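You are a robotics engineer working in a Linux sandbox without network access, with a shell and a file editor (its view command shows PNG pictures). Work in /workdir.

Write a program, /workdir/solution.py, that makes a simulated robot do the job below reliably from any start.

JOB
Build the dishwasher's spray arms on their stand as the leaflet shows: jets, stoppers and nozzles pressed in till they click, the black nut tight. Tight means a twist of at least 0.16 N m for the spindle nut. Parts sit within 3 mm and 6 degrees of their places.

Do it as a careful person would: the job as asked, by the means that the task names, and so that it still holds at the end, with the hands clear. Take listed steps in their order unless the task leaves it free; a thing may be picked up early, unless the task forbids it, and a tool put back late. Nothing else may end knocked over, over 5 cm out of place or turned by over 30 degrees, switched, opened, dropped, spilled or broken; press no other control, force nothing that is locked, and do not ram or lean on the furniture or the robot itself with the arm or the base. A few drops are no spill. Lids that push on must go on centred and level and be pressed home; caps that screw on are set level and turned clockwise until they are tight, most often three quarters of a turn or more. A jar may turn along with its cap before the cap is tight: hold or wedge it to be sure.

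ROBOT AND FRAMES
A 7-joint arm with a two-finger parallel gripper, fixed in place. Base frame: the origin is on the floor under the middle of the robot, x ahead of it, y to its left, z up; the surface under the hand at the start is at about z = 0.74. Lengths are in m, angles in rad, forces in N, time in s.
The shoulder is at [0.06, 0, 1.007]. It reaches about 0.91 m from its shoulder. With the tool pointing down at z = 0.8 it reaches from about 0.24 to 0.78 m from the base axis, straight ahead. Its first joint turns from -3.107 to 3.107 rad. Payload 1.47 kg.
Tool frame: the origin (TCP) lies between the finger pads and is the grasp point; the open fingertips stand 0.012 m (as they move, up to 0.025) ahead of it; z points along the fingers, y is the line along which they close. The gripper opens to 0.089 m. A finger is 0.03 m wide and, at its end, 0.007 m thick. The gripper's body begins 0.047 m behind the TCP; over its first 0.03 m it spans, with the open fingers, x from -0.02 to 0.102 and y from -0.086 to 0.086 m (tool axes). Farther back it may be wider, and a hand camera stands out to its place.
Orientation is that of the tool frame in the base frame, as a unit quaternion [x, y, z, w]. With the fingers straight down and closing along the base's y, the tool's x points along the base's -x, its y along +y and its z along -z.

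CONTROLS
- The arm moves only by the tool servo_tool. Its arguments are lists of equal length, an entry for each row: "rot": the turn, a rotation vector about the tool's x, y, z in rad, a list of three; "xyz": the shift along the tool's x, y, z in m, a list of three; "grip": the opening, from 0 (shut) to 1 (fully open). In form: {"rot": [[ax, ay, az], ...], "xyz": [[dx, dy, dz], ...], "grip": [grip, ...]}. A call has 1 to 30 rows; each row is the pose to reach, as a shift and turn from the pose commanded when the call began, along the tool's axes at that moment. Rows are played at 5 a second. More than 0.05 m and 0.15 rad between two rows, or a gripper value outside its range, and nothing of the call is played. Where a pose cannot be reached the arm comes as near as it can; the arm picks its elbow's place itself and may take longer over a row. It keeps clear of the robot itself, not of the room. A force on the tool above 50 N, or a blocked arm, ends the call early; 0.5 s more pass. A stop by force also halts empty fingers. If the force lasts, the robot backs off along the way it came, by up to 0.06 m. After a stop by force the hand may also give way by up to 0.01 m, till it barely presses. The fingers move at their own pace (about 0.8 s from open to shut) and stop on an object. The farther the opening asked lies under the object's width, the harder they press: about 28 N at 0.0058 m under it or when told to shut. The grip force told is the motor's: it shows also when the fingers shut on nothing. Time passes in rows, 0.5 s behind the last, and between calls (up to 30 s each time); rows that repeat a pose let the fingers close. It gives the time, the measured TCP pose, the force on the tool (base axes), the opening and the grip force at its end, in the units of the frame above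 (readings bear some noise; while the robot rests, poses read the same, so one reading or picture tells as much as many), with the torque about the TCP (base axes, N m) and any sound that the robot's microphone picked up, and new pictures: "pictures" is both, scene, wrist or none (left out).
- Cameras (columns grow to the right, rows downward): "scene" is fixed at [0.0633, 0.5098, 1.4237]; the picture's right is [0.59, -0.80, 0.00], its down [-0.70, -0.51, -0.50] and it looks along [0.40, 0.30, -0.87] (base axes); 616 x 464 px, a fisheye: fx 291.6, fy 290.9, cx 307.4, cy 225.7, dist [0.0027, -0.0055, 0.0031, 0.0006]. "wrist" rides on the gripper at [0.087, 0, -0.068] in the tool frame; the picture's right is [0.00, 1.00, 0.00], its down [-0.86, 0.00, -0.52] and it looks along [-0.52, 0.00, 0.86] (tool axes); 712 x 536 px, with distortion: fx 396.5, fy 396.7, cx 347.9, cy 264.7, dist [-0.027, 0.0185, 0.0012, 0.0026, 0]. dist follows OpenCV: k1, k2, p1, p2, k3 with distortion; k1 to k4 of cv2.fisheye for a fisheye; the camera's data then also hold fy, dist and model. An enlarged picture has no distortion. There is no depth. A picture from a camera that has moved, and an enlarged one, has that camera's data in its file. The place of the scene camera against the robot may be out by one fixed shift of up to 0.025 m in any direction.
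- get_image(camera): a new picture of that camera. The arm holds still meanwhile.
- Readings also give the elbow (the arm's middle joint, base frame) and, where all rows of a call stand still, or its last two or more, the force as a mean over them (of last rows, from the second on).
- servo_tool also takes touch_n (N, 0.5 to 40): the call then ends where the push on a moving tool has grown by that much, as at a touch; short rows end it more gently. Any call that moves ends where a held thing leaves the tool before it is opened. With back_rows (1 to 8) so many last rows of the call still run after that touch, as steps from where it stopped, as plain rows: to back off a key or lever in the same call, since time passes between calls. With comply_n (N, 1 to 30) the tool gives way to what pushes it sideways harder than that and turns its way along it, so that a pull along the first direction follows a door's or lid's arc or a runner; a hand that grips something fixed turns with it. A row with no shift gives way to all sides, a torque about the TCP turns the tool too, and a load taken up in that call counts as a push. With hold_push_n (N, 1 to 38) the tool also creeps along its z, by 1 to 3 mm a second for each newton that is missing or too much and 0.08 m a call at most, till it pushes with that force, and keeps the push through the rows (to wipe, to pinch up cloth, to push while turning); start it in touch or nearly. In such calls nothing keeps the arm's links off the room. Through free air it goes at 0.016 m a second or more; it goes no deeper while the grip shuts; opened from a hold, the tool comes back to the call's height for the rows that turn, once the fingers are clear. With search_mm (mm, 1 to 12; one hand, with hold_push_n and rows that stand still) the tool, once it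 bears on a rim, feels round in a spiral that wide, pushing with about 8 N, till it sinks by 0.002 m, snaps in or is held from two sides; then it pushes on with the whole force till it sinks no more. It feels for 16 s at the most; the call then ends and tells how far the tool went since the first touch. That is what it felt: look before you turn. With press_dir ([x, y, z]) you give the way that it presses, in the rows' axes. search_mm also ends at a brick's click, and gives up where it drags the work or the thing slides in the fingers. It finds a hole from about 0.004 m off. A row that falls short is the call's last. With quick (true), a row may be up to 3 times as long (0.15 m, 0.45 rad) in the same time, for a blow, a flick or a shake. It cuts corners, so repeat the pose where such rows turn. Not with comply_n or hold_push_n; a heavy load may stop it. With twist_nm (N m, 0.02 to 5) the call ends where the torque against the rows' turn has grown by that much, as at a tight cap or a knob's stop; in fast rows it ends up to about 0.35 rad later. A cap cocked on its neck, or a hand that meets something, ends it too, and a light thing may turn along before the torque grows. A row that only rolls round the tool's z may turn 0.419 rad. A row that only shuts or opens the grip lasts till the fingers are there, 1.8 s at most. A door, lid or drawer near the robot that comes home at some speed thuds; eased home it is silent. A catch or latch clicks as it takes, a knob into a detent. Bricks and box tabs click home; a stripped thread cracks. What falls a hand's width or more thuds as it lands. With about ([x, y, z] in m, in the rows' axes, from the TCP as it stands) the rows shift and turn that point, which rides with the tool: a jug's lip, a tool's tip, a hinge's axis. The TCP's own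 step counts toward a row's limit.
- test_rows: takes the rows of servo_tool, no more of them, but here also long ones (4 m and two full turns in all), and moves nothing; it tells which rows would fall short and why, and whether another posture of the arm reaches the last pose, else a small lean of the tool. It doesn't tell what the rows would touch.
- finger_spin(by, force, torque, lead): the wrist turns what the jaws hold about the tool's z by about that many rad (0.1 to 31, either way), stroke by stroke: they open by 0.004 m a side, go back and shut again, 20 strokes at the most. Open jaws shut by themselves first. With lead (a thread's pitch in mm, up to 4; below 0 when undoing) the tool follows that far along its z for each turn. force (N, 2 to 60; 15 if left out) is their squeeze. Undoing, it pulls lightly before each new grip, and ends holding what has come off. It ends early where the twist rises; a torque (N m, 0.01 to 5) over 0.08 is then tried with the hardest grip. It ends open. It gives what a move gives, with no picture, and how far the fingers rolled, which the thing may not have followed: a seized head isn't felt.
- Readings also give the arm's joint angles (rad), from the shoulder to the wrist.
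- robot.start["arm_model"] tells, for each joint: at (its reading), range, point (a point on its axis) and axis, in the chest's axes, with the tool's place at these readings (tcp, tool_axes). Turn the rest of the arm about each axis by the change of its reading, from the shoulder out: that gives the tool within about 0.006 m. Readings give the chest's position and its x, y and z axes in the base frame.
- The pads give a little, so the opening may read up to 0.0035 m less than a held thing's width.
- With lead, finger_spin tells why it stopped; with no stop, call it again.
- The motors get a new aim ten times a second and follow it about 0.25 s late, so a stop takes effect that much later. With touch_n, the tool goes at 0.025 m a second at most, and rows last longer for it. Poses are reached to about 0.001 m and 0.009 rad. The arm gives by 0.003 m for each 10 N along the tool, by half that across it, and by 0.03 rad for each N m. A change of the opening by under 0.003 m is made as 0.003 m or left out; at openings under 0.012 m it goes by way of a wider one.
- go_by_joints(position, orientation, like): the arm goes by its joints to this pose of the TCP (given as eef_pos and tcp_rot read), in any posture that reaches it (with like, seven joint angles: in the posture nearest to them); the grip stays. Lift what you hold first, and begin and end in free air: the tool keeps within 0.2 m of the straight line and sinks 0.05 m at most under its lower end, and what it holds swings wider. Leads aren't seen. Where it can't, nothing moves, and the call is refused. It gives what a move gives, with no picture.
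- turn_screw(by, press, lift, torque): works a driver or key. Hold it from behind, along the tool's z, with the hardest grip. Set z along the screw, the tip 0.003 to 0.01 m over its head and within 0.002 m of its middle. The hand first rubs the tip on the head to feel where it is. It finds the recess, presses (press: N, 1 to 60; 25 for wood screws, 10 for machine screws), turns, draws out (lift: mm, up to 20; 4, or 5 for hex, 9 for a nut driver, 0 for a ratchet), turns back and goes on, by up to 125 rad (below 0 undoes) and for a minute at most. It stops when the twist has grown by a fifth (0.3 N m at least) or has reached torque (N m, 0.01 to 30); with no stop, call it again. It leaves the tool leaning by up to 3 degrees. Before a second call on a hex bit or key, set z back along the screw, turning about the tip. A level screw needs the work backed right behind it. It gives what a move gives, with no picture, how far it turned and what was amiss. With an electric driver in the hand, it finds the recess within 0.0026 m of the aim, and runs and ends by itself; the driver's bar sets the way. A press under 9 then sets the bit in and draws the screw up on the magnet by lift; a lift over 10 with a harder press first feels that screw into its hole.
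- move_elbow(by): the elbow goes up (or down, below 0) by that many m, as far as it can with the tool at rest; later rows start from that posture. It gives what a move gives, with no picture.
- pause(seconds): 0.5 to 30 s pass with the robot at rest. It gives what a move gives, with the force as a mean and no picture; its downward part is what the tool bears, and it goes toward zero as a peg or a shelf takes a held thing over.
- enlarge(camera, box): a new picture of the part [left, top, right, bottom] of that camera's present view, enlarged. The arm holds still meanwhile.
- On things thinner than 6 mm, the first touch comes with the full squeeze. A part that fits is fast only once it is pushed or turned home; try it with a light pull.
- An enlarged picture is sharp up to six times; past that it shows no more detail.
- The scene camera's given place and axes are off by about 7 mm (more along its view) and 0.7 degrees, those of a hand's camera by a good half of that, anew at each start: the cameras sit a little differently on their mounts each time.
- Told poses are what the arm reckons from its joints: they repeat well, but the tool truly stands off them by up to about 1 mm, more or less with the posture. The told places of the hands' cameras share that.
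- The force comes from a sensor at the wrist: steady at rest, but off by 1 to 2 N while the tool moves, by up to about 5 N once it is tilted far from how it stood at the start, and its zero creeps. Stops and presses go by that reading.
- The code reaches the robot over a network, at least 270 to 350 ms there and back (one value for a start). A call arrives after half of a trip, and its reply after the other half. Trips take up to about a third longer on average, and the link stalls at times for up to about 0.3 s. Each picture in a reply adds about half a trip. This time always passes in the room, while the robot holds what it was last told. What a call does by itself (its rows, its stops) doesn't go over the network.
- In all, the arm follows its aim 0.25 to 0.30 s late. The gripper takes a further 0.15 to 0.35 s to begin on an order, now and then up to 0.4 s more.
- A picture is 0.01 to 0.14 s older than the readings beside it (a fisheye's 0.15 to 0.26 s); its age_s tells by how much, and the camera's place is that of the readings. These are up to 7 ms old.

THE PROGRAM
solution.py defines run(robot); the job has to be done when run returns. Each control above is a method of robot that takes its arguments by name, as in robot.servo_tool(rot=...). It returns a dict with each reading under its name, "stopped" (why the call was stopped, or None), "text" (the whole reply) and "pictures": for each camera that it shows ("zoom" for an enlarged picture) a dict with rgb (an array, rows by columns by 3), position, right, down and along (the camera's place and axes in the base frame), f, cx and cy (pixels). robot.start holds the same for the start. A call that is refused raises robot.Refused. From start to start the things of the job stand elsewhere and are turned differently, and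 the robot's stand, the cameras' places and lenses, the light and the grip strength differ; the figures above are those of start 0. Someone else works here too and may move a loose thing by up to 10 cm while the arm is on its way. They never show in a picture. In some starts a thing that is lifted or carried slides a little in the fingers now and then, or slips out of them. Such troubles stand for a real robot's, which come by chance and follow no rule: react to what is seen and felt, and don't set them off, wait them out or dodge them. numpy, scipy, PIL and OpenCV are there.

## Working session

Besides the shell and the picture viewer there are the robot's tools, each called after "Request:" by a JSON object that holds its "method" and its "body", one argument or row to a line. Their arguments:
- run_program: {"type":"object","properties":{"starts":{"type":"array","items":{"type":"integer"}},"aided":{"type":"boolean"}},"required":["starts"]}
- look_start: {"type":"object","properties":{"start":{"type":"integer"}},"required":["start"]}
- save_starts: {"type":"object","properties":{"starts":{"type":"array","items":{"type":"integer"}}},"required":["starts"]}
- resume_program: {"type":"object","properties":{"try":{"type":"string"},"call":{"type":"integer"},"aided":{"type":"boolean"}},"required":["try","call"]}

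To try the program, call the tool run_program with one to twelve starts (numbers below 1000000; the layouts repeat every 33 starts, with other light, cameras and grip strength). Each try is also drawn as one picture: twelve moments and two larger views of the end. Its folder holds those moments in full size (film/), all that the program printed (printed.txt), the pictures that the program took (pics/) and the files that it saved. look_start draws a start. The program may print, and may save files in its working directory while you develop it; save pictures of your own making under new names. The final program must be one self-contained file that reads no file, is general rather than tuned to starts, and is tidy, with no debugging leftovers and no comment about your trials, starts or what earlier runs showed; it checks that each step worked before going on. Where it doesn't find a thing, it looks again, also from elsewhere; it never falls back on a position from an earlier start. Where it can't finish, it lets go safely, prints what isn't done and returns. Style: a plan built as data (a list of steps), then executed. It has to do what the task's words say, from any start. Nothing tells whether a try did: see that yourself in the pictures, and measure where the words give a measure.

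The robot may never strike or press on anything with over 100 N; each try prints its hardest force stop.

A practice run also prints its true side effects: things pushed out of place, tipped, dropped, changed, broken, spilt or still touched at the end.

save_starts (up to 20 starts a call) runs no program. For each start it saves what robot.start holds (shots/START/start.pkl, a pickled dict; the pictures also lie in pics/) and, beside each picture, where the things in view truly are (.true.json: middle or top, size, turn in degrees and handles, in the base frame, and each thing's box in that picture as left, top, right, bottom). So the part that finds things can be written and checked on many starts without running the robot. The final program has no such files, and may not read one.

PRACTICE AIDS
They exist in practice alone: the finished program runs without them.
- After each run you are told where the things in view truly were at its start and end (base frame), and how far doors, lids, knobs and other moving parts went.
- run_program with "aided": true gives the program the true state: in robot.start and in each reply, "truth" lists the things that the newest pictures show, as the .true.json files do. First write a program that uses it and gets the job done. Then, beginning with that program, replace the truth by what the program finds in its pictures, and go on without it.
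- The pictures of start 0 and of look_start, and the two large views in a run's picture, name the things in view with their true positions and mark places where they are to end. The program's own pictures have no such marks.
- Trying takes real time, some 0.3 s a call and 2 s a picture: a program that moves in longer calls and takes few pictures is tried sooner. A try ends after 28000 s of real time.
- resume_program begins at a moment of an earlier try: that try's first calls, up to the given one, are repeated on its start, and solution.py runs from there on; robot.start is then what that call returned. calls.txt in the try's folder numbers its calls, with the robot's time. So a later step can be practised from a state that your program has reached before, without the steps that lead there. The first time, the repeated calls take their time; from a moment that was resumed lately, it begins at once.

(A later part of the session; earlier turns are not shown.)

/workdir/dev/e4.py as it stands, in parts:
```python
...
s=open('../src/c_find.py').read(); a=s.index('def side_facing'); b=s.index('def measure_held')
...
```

Request:
{"method": "run_program", "body": {
  "starts": [1012,1013,1014,1015,1016,1017,1018,1019,1020,1021,1022,1023]
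}}

```text
start 1012: the program ran to its end; ended at 1694 s after 847 calls; force stops 0; side effects: none; picture: runs/077_start1012/film.png
truly, at the start (base frame, m): bearing ring middle [0.466, 0.17, 0.744], turned 179.0 degrees; wash arm middle [0.521, 0.447, 0.749], turned -30.0 degrees; spacer middle [0.605, -0.019, 0.753], turned -67.0 degrees; rinse arm middle [0.29, 0.28, 0.748], turned -37.0 degrees; bearing ring middle [0.638, 0.231, 0.744], turned -166.0 degrees; wash jet middle [0.274, 0.767, 0.748], turned 57.0 degrees; wash jet middle [0.081, 0.51, 0.749], turned 147.0 degrees; wash jet middle [0.228, 0.446, 0.748], turned 111.0 degrees; wash jet middle [0.274, 0.522, 0.748], turned -103.0 degrees; wash jet middle [0.143, 0.67, 0.748], turned -21.0 degrees; wash jet middle [0.314, 0.424, 0.756], turned -65.0 degrees; flush stopper middle [0.401, 0.628, 0.748], turned -157.0 degrees; flush stopper middle [0.127, 0.419, 0.748], turned 160.0 degrees; rinse nozzle middle [0.748, 0.413, 0.747], turned -141.0 degrees; rinse nozzle middle [0.56, 0.23, 0.755], turned 144.0 degrees; rinse nozzle middle [0.363, 0.373, 0.755], turned -62.0 degrees
truly, at the end (base frame, m): wash arm middle [0.417, 0.346, 0.788], turned 135.0 degrees; rinse arm middle [0.417, 0.346, 0.831], turned -135.0 degrees; bearing ring middle [0.417, 0.346, 0.843], turned -143.0 degrees; wash jet middle [0.509, 0.255, 0.801], turned -120.0 degrees; wash jet middle [0.353, 0.41, 0.801], turned 112.0 degrees; wash jet middle [0.452, 0.311, 0.801], turned -91.0 degrees; wash jet middle [0.325, 0.438, 0.801], turned -150.0 degrees; wash jet middle [0.481, 0.283, 0.801], turned -101.0 degrees; wash jet middle [0.382, 0.382, 0.801], turned 175.0 degrees; flush stopper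 middle [0.537, 0.226, 0.801], turned -97.0 degrees; flush stopper middle [0.297, 0.466, 0.801], turned -157.0 degrees; rinse nozzle middle [0.503, 0.433, 0.842], turned -82.0 degrees; rinse nozzle middle [0.461, 0.39, 0.842], turned 147.0 degrees; rinse nozzle middle [0.373, 0.302, 0.843], turned 127.0 degrees; rinse nozzle middle [0.331, 0.26, 0.842], turned 174.0 degrees; spindle nut middle [0.417, 0.347, 0.859], turned -37.0 degrees
The spray arms are built.

start 1013: the program ran to its end; ended at 1811 s after 928 calls; force stops 0; side effects: none; picture: runs/077_start1013/film.png
truly, at the start (base frame, m): bearing ring middle [0.7, 0.485, 0.744], turned -165.0 degrees; wash arm middle [0.406, 0.454, 0.749], turned 131.0 degrees; spacer middle [0.613, 0.452, 0.753], turned -171.0 degrees; rinse arm middle [0.233, 0.287, 0.748], turned -45.0 degrees; bearing ring middle [0.411, 0.054, 0.744], turned 69.0 degrees; wash jet middle [0.114, 0.471, 0.748], turned -111.0 degrees; wash jet middle [0.14, 0.441, 0.749], turned 165.0 degrees; wash jet middle [0.355, 0.37, 0.756], turned 72.0 degrees; wash jet middle [0.073, 0.413, 0.748], turned -161.0 degrees; wash jet middle [0.266, 0.664, 0.748], turned 26.0 degrees; wash jet middle [0.354, 0.616, 0.748], turned 158.0 degrees; flush stopper middle [0.254, 0.401, 0.756], turned 25.0 degrees; flush stopper middle [-0.015, 0.653, 0.748], turned 2.0 degrees; rinse nozzle middle [0.222, 0.233, 0.747], turned 169.0 degrees; rinse nozzle middle [0.548, 0.213, 0.747], turned 39.0 degrees; rinse nozzle middle [0.669, 0.245, 0.747], turned -69.0 degrees
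truly, at the end (base frame, m): bearing ring middle [0.311, 0.382, 0.843], turned -141.0 degrees; wash arm middle [0.311, 0.382, 0.788], turned 135.0 degrees; spacer middle [0.311, 0.382, 0.81], turned -172.0 degrees; rinse arm middle [0.311, 0.382, 0.831], turned -135.0 degrees; wash jet middle [0.219, 0.474, 0.801], turned -122.0 degrees; wash jet middle [0.374, 0.318, 0.801], turned 31.0 degrees; wash jet middle [0.346, 0.346, 0.801], turned 57.0 degrees; wash jet middle [0.275, 0.417, 0.801], turned -170.0 degrees; wash jet middle [0.247, 0.445, 0.801], turned -164.0 degrees; wash jet middle [0.403, 0.29, 0.801], turned -42.0 degrees; flush stopper middle [0.19, 0.502, 0.801], turned -106.0 degrees; flush stopper middle [0.431, 0.261, 0.801], turned -84.0 degrees; rinse nozzle middle [0.225, 0.295, 0.842], turned -16.0 degrees; rinse nozzle middle [0.267, 0.338, 0.843], turned -54.0 degrees; rinse nozzle middle [0.354, 0.426, 0.842], turned -46.0 degrees; rinse nozzle middle [0.396, 0.468, 0.843], turned -51.0 degrees
clear the stand: things have been moved
clear the stand: the fingers missed the jet
put the rinse arm on the spindle: the part slipped out of the fingers
The spray arms are built.

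start 1014: the program ran to its end; ended at 1593 s after 829 calls; force stops 0; side effects: none; picture: runs/077_start1014/film.png
truly, at the start (base frame, m): bearing ring middle [0.715, 0.328, 0.744], turned -168.0 degrees; wash arm middle [0.521, 0.562, 0.749], turned -51.0 degrees; spacer middle [0.55, 0.414, 0.753], turned -104.0 degrees; rinse arm middle [0.419, 0.294, 0.748], turned 133.0 degrees; bearing ring middle [0.579, 0.159, 0.744], turned -101.0 degrees; wash jet middle [0.443, 0.391, 0.756], turned -100.0 degrees; wash jet middle [0.432, 0.19, 0.748], turned -44.0 degrees; wash jet middle [0.372, 0.247, 0.749], turned -126.0 degrees; flush stopper middle [0.442, 0.512, 0.748], turned 134.0 degrees; rinse nozzle middle [0.751, 0.147, 0.747], turned -45.0 degrees; rinse nozzle middle [0.881, 0.224, 0.747], turned 74.0 degrees; rinse nozzle middle [0.506, 0.144, 0.747], turned 64.0 degrees; rinse nozzle middle [0.73, -0.016, 0.747], turned -58.0 degrees; spindle nut middle [0.598, 0.367, 0.75], turned 54.0 degrees; nozzle board middle [0.661, 0.096, 0.747], turned -45.0 degrees
truly, at the end (base frame, m): bearing ring middle [0.488, 0.346, 0.843], turned -157.0 degrees; wash arm middle [0.488, 0.346, 0.788], turned -45.0 degrees; spacer middle [0.488, 0.346, 0.81], turned -105.0 degrees; rinse arm middle [0.488, 0.346, 0.831], turned 45.0 degrees; wash jet middle [0.452, 0.382, 0.801], turned 82.0 degrees; wash jet middle [0.424, 0.41, 0.801], turned -172.0 degrees; wash jet middle [0.523, 0.311, 0.801], turned -90.0 degrees; wash jet middle [0.58, 0.255, 0.801], turned -133.0 degrees; wash jet middle [0.551, 0.283, 0.801], turned -139.0 degrees; wash jet middle [0.395, 0.438, 0.801], turned -146.0 degrees; flush stopper middle [0.367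, 0.466, 0.801], turned -141.0 degrees; flush stopper middle [0.608, 0.226, 0.801], turned -124.0 degrees; rinse nozzle middle [0.531, 0.39, 0.842], turned 128.0 degrees; rinse nozzle middle [0.574, 0.432, 0.842], turned 108.0 degrees; rinse nozzle middle [0.444, 0.302, 0.843], turned 128.0 degrees; rinse nozzle middle [0.401, 0.26, 0.842], turned 140.0 degrees
clear the stand: the jet isn't where it was
The spray arms are built.

start 1015: the program ran to its end; ended at 1618 s after 865 calls; force stops 0; side effects: none; picture: runs/077_start1015/film.png
truly, at the start (base frame, m): bearing ring middle [0.729, 0.122, 0.744], turned -75.0 degrees; wash arm middle [0.601, 0.371, 0.749], turned -90.0 degrees; spacer middle [0.405, -0.092, 0.753], turned -60.0 degrees; rinse arm middle [0.367, 0.389, 0.748], turned -92.0 degrees; bearing ring middle [0.334, 0.194, 0.744], turned -161.0 degrees; wash jet middle [0.545, 0.468, 0.748], turned 171.0 degrees; wash jet middle [0.577, 0.587, 0.748], turned 102.0 degrees; wash jet middle [0.335, 0.622, 0.748], turned -169.0 degrees; wash jet middle [0.357, 0.666, 0.748], turned 54.0 degrees; wash jet middle [0.498, 0.737, 0.748], turned 151.0 degrees; wash jet middle [0.436, 0.404, 0.752], turned 150.0 degrees; flush stopper middle [0.3, 0.375, 0.748], turned 131.0 degrees; flush stopper middle [0.658, 0.397, 0.748], turned -122.0 degrees; rinse nozzle middle [0.415, 0.192, 0.747], turned 10.0 degrees; rinse nozzle middle [0.514, 0.321, 0.755], turned 51.0 degrees; rinse nozzle middle [0.546, 0.407, 0.747], turned -89.0 degrees
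truly, at the end (base frame, m): bearing ring middle [0.489, 0.35, 0.843], turned -48.0 degrees; wash arm middle [0.49, 0.35, 0.788], turned -90.0 degrees; spacer middle [0.49, 0.35, 0.81], turned -5.0 degrees; rinse arm middle [0.49, 0.35, 0.831], turned -179.0 degrees; wash jet middle [0.489, 0.26, 0.801], turned 168.0 degrees; wash jet middle [0.49, 0.48, 0.801], turned 148.0 degrees; wash jet middle [0.49, 0.4, 0.801], turned -180.0 degrees; wash jet middle [0.489, 0.3, 0.801], turned 174.0 degrees; wash jet middle [0.489, 0.22, 0.801], turned 129.0 degrees; wash jet middle [0.49, 0.44, 0.801], turned 145.0 degrees; flush stopper middle [0.49, 0.52, 0.801], turned -180.0 degrees; flush stopper middle [0.489, 0.18, 0.801], turned -58.0 degrees; rinse nozzle middle [0.428, 0.349, 0.843], turned -91.0 degrees; rinse nozzle middle [0.551, 0.351, 0.843], turned -91.0 degrees; rinse nozzle middle [0.367, 0.349, 0.843], turned -101.0 degrees; rinse nozzle middle [0.611, 0.351, 0.842], turned -88.0 degrees
clear the stand: the fingers missed the nozzle
press a jet into the wash arm at +0.090 m: the part slipped out of the fingers
The spray arms are built.

start 1016: the program ran to its end; ended at 1565 s after 806 calls; force stops 0; side effects: none; picture: runs/077_start1016/film.png
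truly, at the start (base frame, m): bearing ring middle [0.644, 0.151, 0.744], turned 95.0 degrees; wash arm middle [0.428, 0.428, 0.749], turned -44.0 degrees; spacer middle [0.507, 0.441, 0.753], turned -82.0 degrees; rinse arm middle [0.144, 0.324, 0.748], turned -35.0 degrees; bearing ring middle [0.789, 0.177, 0.744], turned -114.0 degrees; wash jet middle [0.242, 0.426, 0.756], turned -166.0 degrees; wash jet middle [0.32, 0.389, 0.756], turned -154.0 degrees; wash jet middle [0.195, 0.391, 0.748], turned -105.0 degrees; wash jet middle [0.024, 0.567, 0.748], turned -86.0 degrees; wash jet middle [0.294, 0.219, 0.748], turned 144.0 degrees; wash jet middle [0.223, 0.707, 0.748], turned -91.0 degrees; flush stopper middle [0.412, 0.528, 0.748], turned 92.0 degrees; flush stopper middle [0.312, 0.631, 0.748], turned 59.0 degrees; rinse nozzle middle [0.607, 0.197, 0.747], turned -11.0 degrees; rinse nozzle middle [0.62, 0.031, 0.747], turned -39.0 degrees; rinse nozzle middle [0.333, 0.257, 0.747], turned -51.0 degrees
truly, at the end (base frame, m): wash arm middle [0.346, 0.347, 0.788], turned -45.0 degrees; spacer middle [0.346, 0.347, 0.81], turned -15.0 degrees; rinse arm middle [0.346, 0.346, 0.831], turned -134.0 degrees; bearing ring middle [0.346, 0.346, 0.843], turned -77.0 degrees; wash jet middle [0.41, 0.283, 0.801], turned -95.0 degrees; wash jet middle [0.311, 0.382, 0.801], turned -139.0 degrees; wash jet middle [0.254, 0.438, 0.801], turned -157.0 degrees; wash jet middle [0.282, 0.41, 0.801], turned -175.0 degrees; wash jet middle [0.382, 0.311, 0.801], turned 3.0 degrees; wash jet middle [0.438, 0.255, 0.801], turned -110.0 degrees; flush stopper middle [0.225, 0.466, 0.801], turned -123.0 degrees; flush stopper middle [0.467, 0.227, 0.801], turned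 -101.0 degrees; rinse nozzle middle [0.261, 0.259, 0.842], turned -43.0 degrees; rinse nozzle middle [0.431, 0.433, 0.842], turned -41.0 degrees; rinse nozzle middle [0.303, 0.302, 0.842], turned 131.0 degrees; rinse nozzle middle [0.389, 0.39, 0.842], turned 105.0 degrees
The spray arms are built.

start 1017: the program ran to its end; ended at 1790 s after 926 calls; force stops 0; side effects: none; picture: runs/077_start1017/film.png
truly, at the start (base frame, m): bearing ring middle [0.763, 0.195, 0.744], turned 122.0 degrees; wash arm middle [0.472, 0.416, 0.749], turned 135.0 degrees; spacer middle [0.859, 0.225, 0.753], turned 147.0 degrees; rinse arm middle [0.347, 0.271, 0.748], turned -34.0 degrees; bearing ring middle [0.443, 0.104, 0.744], turned -153.0 degrees; wash jet middle [0.281, 0.445, 0.756], turned 33.0 degrees; wash jet middle [0.331, 0.183, 0.748], turned -175.0 degrees; wash jet middle [0.227, 0.708, 0.748], turned 129.0 degrees; wash jet middle [0.319, 0.483, 0.756], turned -113.0 degrees; wash jet middle [0.358, 0.403, 0.756], turned -81.0 degrees; wash jet middle [0.213, 0.435, 0.748], turned 0.0 degrees; flush stopper middle [0.47, 0.284, 0.756], turned 85.0 degrees; flush stopper middle [0.459, 0.557, 0.748], turned -169.0 degrees; rinse nozzle middle [0.696, 0.18, 0.747], turned -36.0 degrees; rinse nozzle middle [0.801, 0.285, 0.747], turned 44.0 degrees; rinse nozzle middle [0.428, 0.299, 0.755], turned 44.0 degrees
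truly, at the end (base frame, m): bearing ring middle [0.417, 0.346, 0.843], turned 148.0 degrees; wash arm middle [0.417, 0.346, 0.788], turned -45.0 degrees; spacer middle [0.417, 0.347, 0.81], turned 177.0 degrees; rinse arm middle [0.417, 0.346, 0.831], turned -136.0 degrees; wash jet middle [0.353, 0.41, 0.801], turned -160.0 degrees; wash jet middle [0.452, 0.311, 0.801], turned -95.0 degrees; wash jet middle [0.509, 0.254, 0.801], turned -120.0 degrees; wash jet middle [0.325, 0.438, 0.801], turned 157.0 degrees; wash jet middle [0.381, 0.382, 0.801], turned -146.0 degrees; wash jet middle [0.48, 0.283, 0.801], turned -98.0 degrees; flush stopper middle [0.296, 0.467, 0.801], turned -159.0 degrees; flush stopper middle [0.537, 0.226, 0.801], turned -99.0 degrees; rinse nozzle middle [0.461, 0.389, 0.842], turned -46.0 degrees; rinse nozzle middle [0.504, 0.431, 0.842], turned 169.0 degrees; rinse nozzle middle [0.329, 0.261, 0.842], turned 168.0 degrees; rinse nozzle middle [0.372, 0.303, 0.843], turned -166.0 degrees
press a nozzle into the rinse arm at -0.122 m: the part slipped out of the fingers
The spray arms are built.

start 1018: the program ran to its end; ended at 1533 s after 753 calls; force stops 0; side effects: none; picture: runs/077_start1018/film.png
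truly, at the start (base frame, m): bearing ring middle [0.656, 0.085, 0.744], turned 11.0 degrees; wash arm middle [0.537, 0.34, 0.749], turned 137.0 degrees; spacer middle [0.412, 0.161, 0.753], turned 5.0 degrees; rinse arm middle [0.26, 0.297, 0.748], turned -64.0 degrees; bearing ring middle [0.572, 0.183, 0.744], turned -139.0 degrees; wash jet middle [0.347, 0.632, 0.748], turned 2.0 degrees; wash jet middle [0.328, 0.453, 0.749], turned 9.0 degrees; wash jet middle [0.115, 0.412, 0.748], turned 148.0 degrees; wash jet middle [0.386, 0.386, 0.748], turned -39.0 degrees; wash jet middle [0.315, 0.566, 0.748], turned -85.0 degrees; wash jet middle [0.514, 0.455, 0.748], turned -158.0 degrees; flush stopper middle [0.289, 0.521, 0.748], turned 58.0 degrees; flush stopper middle [0.047, 0.535, 0.748], turned -95.0 degrees; rinse nozzle middle [0.393, 0.103, 0.747], turned -43.0 degrees; rinse nozzle middle [0.623, 0.166, 0.747], turned -85.0 degrees; rinse nozzle middle [0.536, -0.039, 0.747], turned -161.0 degrees
truly, at the end (base frame, m): wash arm middle [0.381, 0.311, 0.788], turned -45.0 degrees; rinse arm middle [0.382, 0.311, 0.831], turned -135.0 degrees; wash jet middle [0.473, 0.219, 0.801], turned -119.0 degrees; wash jet middle [0.346, 0.346, 0.801], turned -11.0 degrees; wash jet middle [0.318, 0.375, 0.801], turned -173.0 degrees; wash jet middle [0.445, 0.247, 0.801], turned -73.0 degrees; wash jet middle [0.417, 0.276, 0.801], turned 170.0 degrees; wash jet middle [0.29, 0.403, 0.801], turned 157.0 degrees; flush stopper middle [0.261, 0.431, 0.801], turned -165.0 degrees; flush stopper middle [0.502, 0.191, 0.801], turned -107.0 degrees; rinse nozzle middle [0.338, 0.267, 0.843], turned 131.0 degrees; rinse nozzle middle [0.425, 0.355, 0.842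], turned -48.0 degrees; rinse nozzle middle [0.468, 0.398, 0.842], turned 136.0 degrees; rinse nozzle middle [0.296, 0.225, 0.843], turned -46.0 degrees; spindle nut middle [0.382, 0.311, 0.859], turned 176.0 degrees; nozzle board middle [0.555, 0.06, 0.747], turned -45.0 degrees
press a jet into the wash arm at +0.050 m: the part slipped out of the fingers
The spray arms are built.

start 1019: the program ran to its end; ended at 1630 s after 835 calls; force stops 0; side effects: none; picture: runs/077_start1019/film.png
truly, at the start (base frame, m): bearing ring middle [0.769, -0.097, 0.744], turned -165.0 degrees; wash arm middle [0.569, 0.286, 0.749], turned -44.0 degrees; spacer middle [0.543, 0.056, 0.753], turned 66.0 degrees; rinse arm middle [0.409, 0.117, 0.748], turned -45.0 degrees; bearing ring middle [0.761, 0.038, 0.744], turned -61.0 degrees; wash jet middle [0.258, 0.236, 0.749], turned -135.0 degrees; wash jet middle [0.348, 0.563, 0.748], turned 135.0 degrees; wash jet middle [0.539, 0.546, 0.748], turned 142.0 degrees; wash jet middle [0.294, 0.28, 0.748], turned -119.0 degrees; wash jet middle [0.468, 0.299, 0.748], turned 79.0 degrees; wash jet middle [0.393, 0.197, 0.748], turned -36.0 degrees; flush stopper middle [0.422, 0.277, 0.756], turned 103.0 degrees; flush stopper middle [0.45, 0.479, 0.748], turned -26.0 degrees; rinse nozzle middle [0.443, 0.159, 0.747], turned -108.0 degrees; rinse nozzle middle [0.807, -0.029, 0.747], turned -4.0 degrees; rinse nozzle middle [0.536, -0.061, 0.747], turned -102.0 degrees
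truly, at the end (base frame, m): wash arm middle [0.488, 0.205, 0.788], turned 135.0 degrees; rinse arm middle [0.488, 0.205, 0.831], turned -136.0 degrees; wash jet middle [0.424, 0.268, 0.801], turned 120.0 degrees; wash jet middle [0.551, 0.141, 0.801], turned -117.0 degrees; wash jet middle [0.58, 0.113, 0.801], turned -119.0 degrees; wash jet middle [0.523, 0.169, 0.801], turned -112.0 degrees; wash jet middle [0.396, 0.297, 0.801], turned 101.0 degrees; wash jet middle [0.452, 0.24, 0.801], turned -95.0 degrees; flush stopper middle [0.608, 0.085, 0.801], turned -164.0 degrees; flush stopper middle [0.367, 0.325, 0.801], turned 97.0 degrees; rinse nozzle middle [0.443, 0.162, 0.843], turned 144.0 degrees; rinse nozzle middle [0.575, 0.29, 0.842], turned 170.0 degrees; rinse nozzle middle [0.532, 0.248, 0.843], turned 135.0 degrees; rinse nozzle middle [0.4, 0.12, 0.843], turned -152.0 degrees; spindle nut middle [0.488, 0.205, 0.859], turned -58.0 degrees; jet board middle [0.283, 0.424, 0.747], turned -45.0 degrees
The spray arms are built.

start 1020: the program ran to its end; ended at 1516 s after 775 calls; force stops 0; side effects: none; picture: runs/077_start1020/film.png
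truly, at the start (base frame, m): bearing ring middle [0.695, -0.013, 0.744], turned -24.0 degrees; wash arm middle [0.496, 0.406, 0.749], turned -47.0 degrees; spacer middle [0.524, 0.145, 0.753], turned 126.0 degrees; rinse arm middle [0.411, 0.13, 0.748], turned 131.0 degrees; bearing ring middle [0.647, 0.227, 0.744], turned 119.0 degrees; wash jet middle [0.357, 0.27, 0.748], turned 75.0 degrees; wash jet middle [0.303, 0.348, 0.748], turned -56.0 degrees; wash jet middle [0.42, 0.223, 0.748], turned -172.0 degrees; wash jet middle [0.257, 0.367, 0.748], turned -98.0 degrees; wash jet middle [0.166, 0.579, 0.748], turned 0.0 degrees; flush stopper middle [0.078, 0.462, 0.748], turned -172.0 degrees; rinse nozzle middle [0.47, 0.189, 0.747], turned -73.0 degrees; rinse nozzle middle [0.815, 0.234, 0.747], turned -159.0 degrees; rinse nozzle middle [0.536, 0.015, 0.747], turned -73.0 degrees; rinse nozzle middle [0.782, 0.098, 0.747], turned -94.0 degrees; spindle nut middle [0.614, -0.073, 0.75], turned 124.0 degrees
truly, at the end (base frame, m): bearing ring middle [0.452, 0.311, 0.843], turned 17.0 degrees; wash arm middle [0.452, 0.311, 0.788], turned 135.0 degrees; spacer middle [0.453, 0.311, 0.81], turned 147.0 degrees; rinse arm middle [0.452, 0.311, 0.831], turned 45.0 degrees; wash jet middle [0.488, 0.275, 0.801], turned -100.0 degrees; wash jet middle [0.389, 0.374, 0.801], turned -176.0 degrees; wash jet middle [0.544, 0.219, 0.801], turned -112.0 degrees; wash jet middle [0.417, 0.346, 0.801], turned -178.0 degrees; wash jet middle [0.516, 0.247, 0.801], turned -107.0 degrees; wash jet middle [0.36, 0.403, 0.801], turned -169.0 degrees; flush stopper middle [0.572, 0.191, 0.801], turned -106.0 degrees; flush stopper middle [0.332, 0.431, 0.801],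 turned -164.0 degrees; rinse nozzle middle [0.408, 0.267, 0.843], turned 135.0 degrees; rinse nozzle middle [0.538, 0.397, 0.842], turned 127.0 degrees; rinse nozzle middle [0.366, 0.224, 0.842], turned 135.0 degrees; rinse nozzle middle [0.496, 0.355, 0.842], turned 131.0 degrees
The spray arms are built.

start 1021: the program ran to its end; ended at 1664 s after 861 calls; force stops 0; side effects: none; picture: runs/077_start1021/film.png
truly, at the start (base frame, m): bearing ring middle [0.356, 0.111, 0.744], turned -63.0 degrees; wash arm middle [0.472, 0.381, 0.749], turned -45.0 degrees; spacer middle [0.537, 0.403, 0.753], turned -3.0 degrees; rinse arm middle [0.393, 0.182, 0.748], turned -52.0 degrees; bearing ring middle [0.642, -0.074, 0.744], turned 34.0 degrees; wash jet middle [0.355, 0.34, 0.756], turned -77.0 degrees; wash jet middle [0.257, 0.305, 0.749], turned 178.0 degrees; wash jet middle [0.236, 0.27, 0.749], turned -26.0 degrees; wash jet middle [0.324, 0.571, 0.748], turned -16.0 degrees; flush stopper middle [0.265, 0.211, 0.748], turned -117.0 degrees; flush stopper middle [0.475, 0.295, 0.748], turned 30.0 degrees; rinse nozzle middle [0.513, -0.06, 0.747], turned 179.0 degrees; rinse nozzle middle [0.594, 0.196, 0.747], turned 6.0 degrees; rinse nozzle middle [0.322, 0.155, 0.747], turned -110.0 degrees; rinse nozzle middle [0.498, 0.04, 0.747], turned -155.0 degrees; spindle nut middle [0.705, 0.051, 0.75], turned 18.0 degrees
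truly, at the end (base frame, m): wash arm middle [0.417, 0.276, 0.788], turned 135.0 degrees; spacer middle [0.417, 0.276, 0.81], turned 35.0 degrees; rinse arm middle [0.417, 0.275, 0.831], turned -136.0 degrees; bearing ring middle [0.417, 0.275, 0.843], turned 79.0 degrees; wash jet middle [0.381, 0.311, 0.801], turned 107.0 degrees; wash jet middle [0.452, 0.24, 0.801], turned -65.0 degrees; wash jet middle [0.509, 0.184, 0.801], turned -164.0 degrees; wash jet middle [0.481, 0.212, 0.801], turned 80.0 degrees; wash jet middle [0.353, 0.339, 0.801], turned 174.0 degrees; wash jet middle [0.325, 0.367, 0.801], turned 179.0 degrees; flush stopper middle [0.537, 0.156, 0.801], turned -66.0 degrees; flush stopper middle [0.296, 0.395, 0.801], turned 165.0 degrees; rinse nozzle middle [0.504, 0.361, 0.842], turned 140.0 degrees; rinse nozzle middle [0.461, 0.319, 0.842], turned 134.0 degrees; rinse nozzle middle [0.373, 0.232, 0.842], turned 136.0 degrees; rinse nozzle middle [0.33, 0.19, 0.842], turned 134.0 degrees
press a jet into the wash arm at +0.050 m: the fingers missed the jet
press a jet into the wash arm at +0.050 m: the part slipped out of the fingers
press a jet into the wash arm at +0.130 m: the part slipped out of the fingers
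press a stopper into the wash arm at -0.170 m: the part slipped out of the fingers
The spray arms are built.

start 1022: the program ran to its end; ended at 1695 s after 851 calls; force stops 0; side effects: none; picture: runs/077_start1022/film.png
truly, at the start (base frame, m): bearing ring middle [0.53, -0.049, 0.744], turned 172.0 degrees; wash arm middle [0.47, 0.361, 0.749], turned 130.0 degrees; spacer middle [0.832, 0.171, 0.753], turned 117.0 degrees; rinse arm middle [0.202, 0.277, 0.748], turned -47.0 degrees; bearing ring middle [0.414, 0.156, 0.744], turned 171.0 degrees; wash jet middle [0.286, 0.492, 0.748], turned -110.0 degrees; wash jet middle [0.225, 0.458, 0.748], turned -107.0 degrees; wash jet middle [0.306, 0.342, 0.756], turned 24.0 degrees; wash jet middle [0.164, 0.642, 0.748], turned -30.0 degrees; wash jet middle [0.212, 0.361, 0.748], turned -24.0 degrees; wash jet middle [0.055, 0.438, 0.748], turned 67.0 degrees; flush stopper middle [0.334, 0.376, 0.756], turned -2.0 degrees; flush stopper middle [0.359, 0.226, 0.748], turned 151.0 degrees; rinse nozzle middle [0.386, 0.103, 0.747], turned -55.0 degrees; rinse nozzle middle [0.452, 0.053, 0.747], turned 148.0 degrees; rinse nozzle middle [0.781, 0.109, 0.747], turned -60.0 degrees
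truly, at the end (base frame, m): bearing ring middle [0.381, 0.311, 0.843], turned -135.0 degrees; wash arm middle [0.382, 0.311, 0.788], turned -45.0 degrees; spacer middle [0.381, 0.311, 0.81], turned 170.0 degrees; rinse arm middle [0.382, 0.311, 0.831], turned -135.0 degrees; wash jet middle [0.318, 0.374, 0.801], turned 174.0 degrees; wash jet middle [0.474, 0.219, 0.801], turned -111.0 degrees; wash jet middle [0.29, 0.403, 0.801], turned -160.0 degrees; wash jet middle [0.445, 0.247, 0.801], turned -96.0 degrees; wash jet middle [0.346, 0.346, 0.801], turned 178.0 degrees; wash jet middle [0.417, 0.275, 0.801], turned -90.0 degrees; flush stopper middle [0.261, 0.431, 0.801], turned 171.0 degrees; flush stopper middle [0.502, 0.191, 0.801], turned -84.0 degrees; rinse nozzle middle [0.338, 0.267, 0.842], turned 135.0 degrees; rinse nozzle middle [0.425, 0.354, 0.842], turned -47.0 degrees; rinse nozzle middle [0.468, 0.397, 0.842], turned 172.0 degrees; rinse nozzle middle [0.295, 0.225, 0.843], turned -45.0 degrees
put the bearing ring on the spindle: the fingers missed the bearing ring
The spray arms are built.

start 1023: the program ran to its end; ended at 1542 s after 801 calls; force stops 0; side effects: none; picture: runs/077_start1023/film.png
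truly, at the start (base frame, m): bearing ring middle [0.57, 0.134, 0.744], turned 30.0 degrees; wash arm middle [0.553, 0.374, 0.749], turned 138.0 degrees; spacer middle [0.778, 0.053, 0.753], turned -165.0 degrees; rinse arm middle [0.358, 0.278, 0.748], turned -39.0 degrees; bearing ring middle [0.676, -0.085, 0.744], turned -159.0 degrees; wash jet middle [0.363, 0.656, 0.749], turned 111.0 degrees; wash jet middle [0.424, 0.636, 0.748], turned 148.0 degrees; wash jet middle [0.481, 0.358, 0.748], turned 26.0 degrees; wash jet middle [0.121, 0.415, 0.748], turned 146.0 degrees; wash jet middle [0.4, 0.37, 0.756], turned -100.0 degrees; wash jet middle [0.419, 0.544, 0.748], turned 75.0 degrees; flush stopper middle [0.208, 0.682, 0.748], turned -154.0 degrees; flush stopper middle [0.383, 0.452, 0.748], turned -178.0 degrees; rinse nozzle middle [0.721, -0.045, 0.747], turned 98.0 degrees; rinse nozzle middle [0.424, 0.099, 0.747], turned -21.0 degrees; rinse nozzle middle [0.73, 0.212, 0.747], turned -33.0 degrees
truly, at the end (base frame, m): wash arm middle [0.452, 0.311, 0.788], turned -45.0 degrees; spacer middle [0.452, 0.311, 0.81], turned -128.0 degrees; rinse arm middle [0.452, 0.311, 0.831], turned -135.0 degrees; bearing ring middle [0.452, 0.311, 0.843], turned -112.0 degrees; wash jet middle [0.544, 0.219, 0.801], turned -148.0 degrees; wash jet middle [0.36, 0.403, 0.801], turned -144.0 degrees; wash jet middle [0.516, 0.247, 0.801], turned -97.0 degrees; wash jet middle [0.389, 0.375, 0.801], turned -175.0 degrees; wash jet middle [0.417, 0.346, 0.801], turned 152.0 degrees; wash jet middle [0.488, 0.276, 0.801], turned -101.0 degrees; flush stopper middle [0.573, 0.191, 0.801], turned -150.0 degrees; flush stopper middle [0.332, 0.431, 0.801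], turned -163.0 degrees; rinse nozzle middle [0.538, 0.397, 0.842], turned 136.0 degrees; rinse nozzle middle [0.408, 0.267, 0.842], turned 135.0 degrees; rinse nozzle middle [0.496, 0.355, 0.842], turned 131.0 degrees; rinse nozzle middle [0.366, 0.224, 0.842], turned 136.0 degrees
The spray arms are built.
```

```bash
cd /workdir/runs; python3 - <<'E'
import cv2,numpy as np,glob
ims=[]
for k in range(1012,1024):
    f=sorted(glob.glob(f'077_start{k}/pics/*_wrist.png'),key=lambda s:int(s.split('/')[-1].split('_')[0]))[-1]
    i=cv2.resize(cv2.imread(f)[30:480,80:630],(330,270),interpolation=cv2.INTER_AREA); cv2.putText(i,str(k),(5,20),0,.7,(0,255,255),2); ims.append(i)
cv2.imwrite('/tmp/m.png',np.vstack([np.hstack(ims[i:i+4]) for i in range(0,12,4)]))
E
```

```text
(no output)
```

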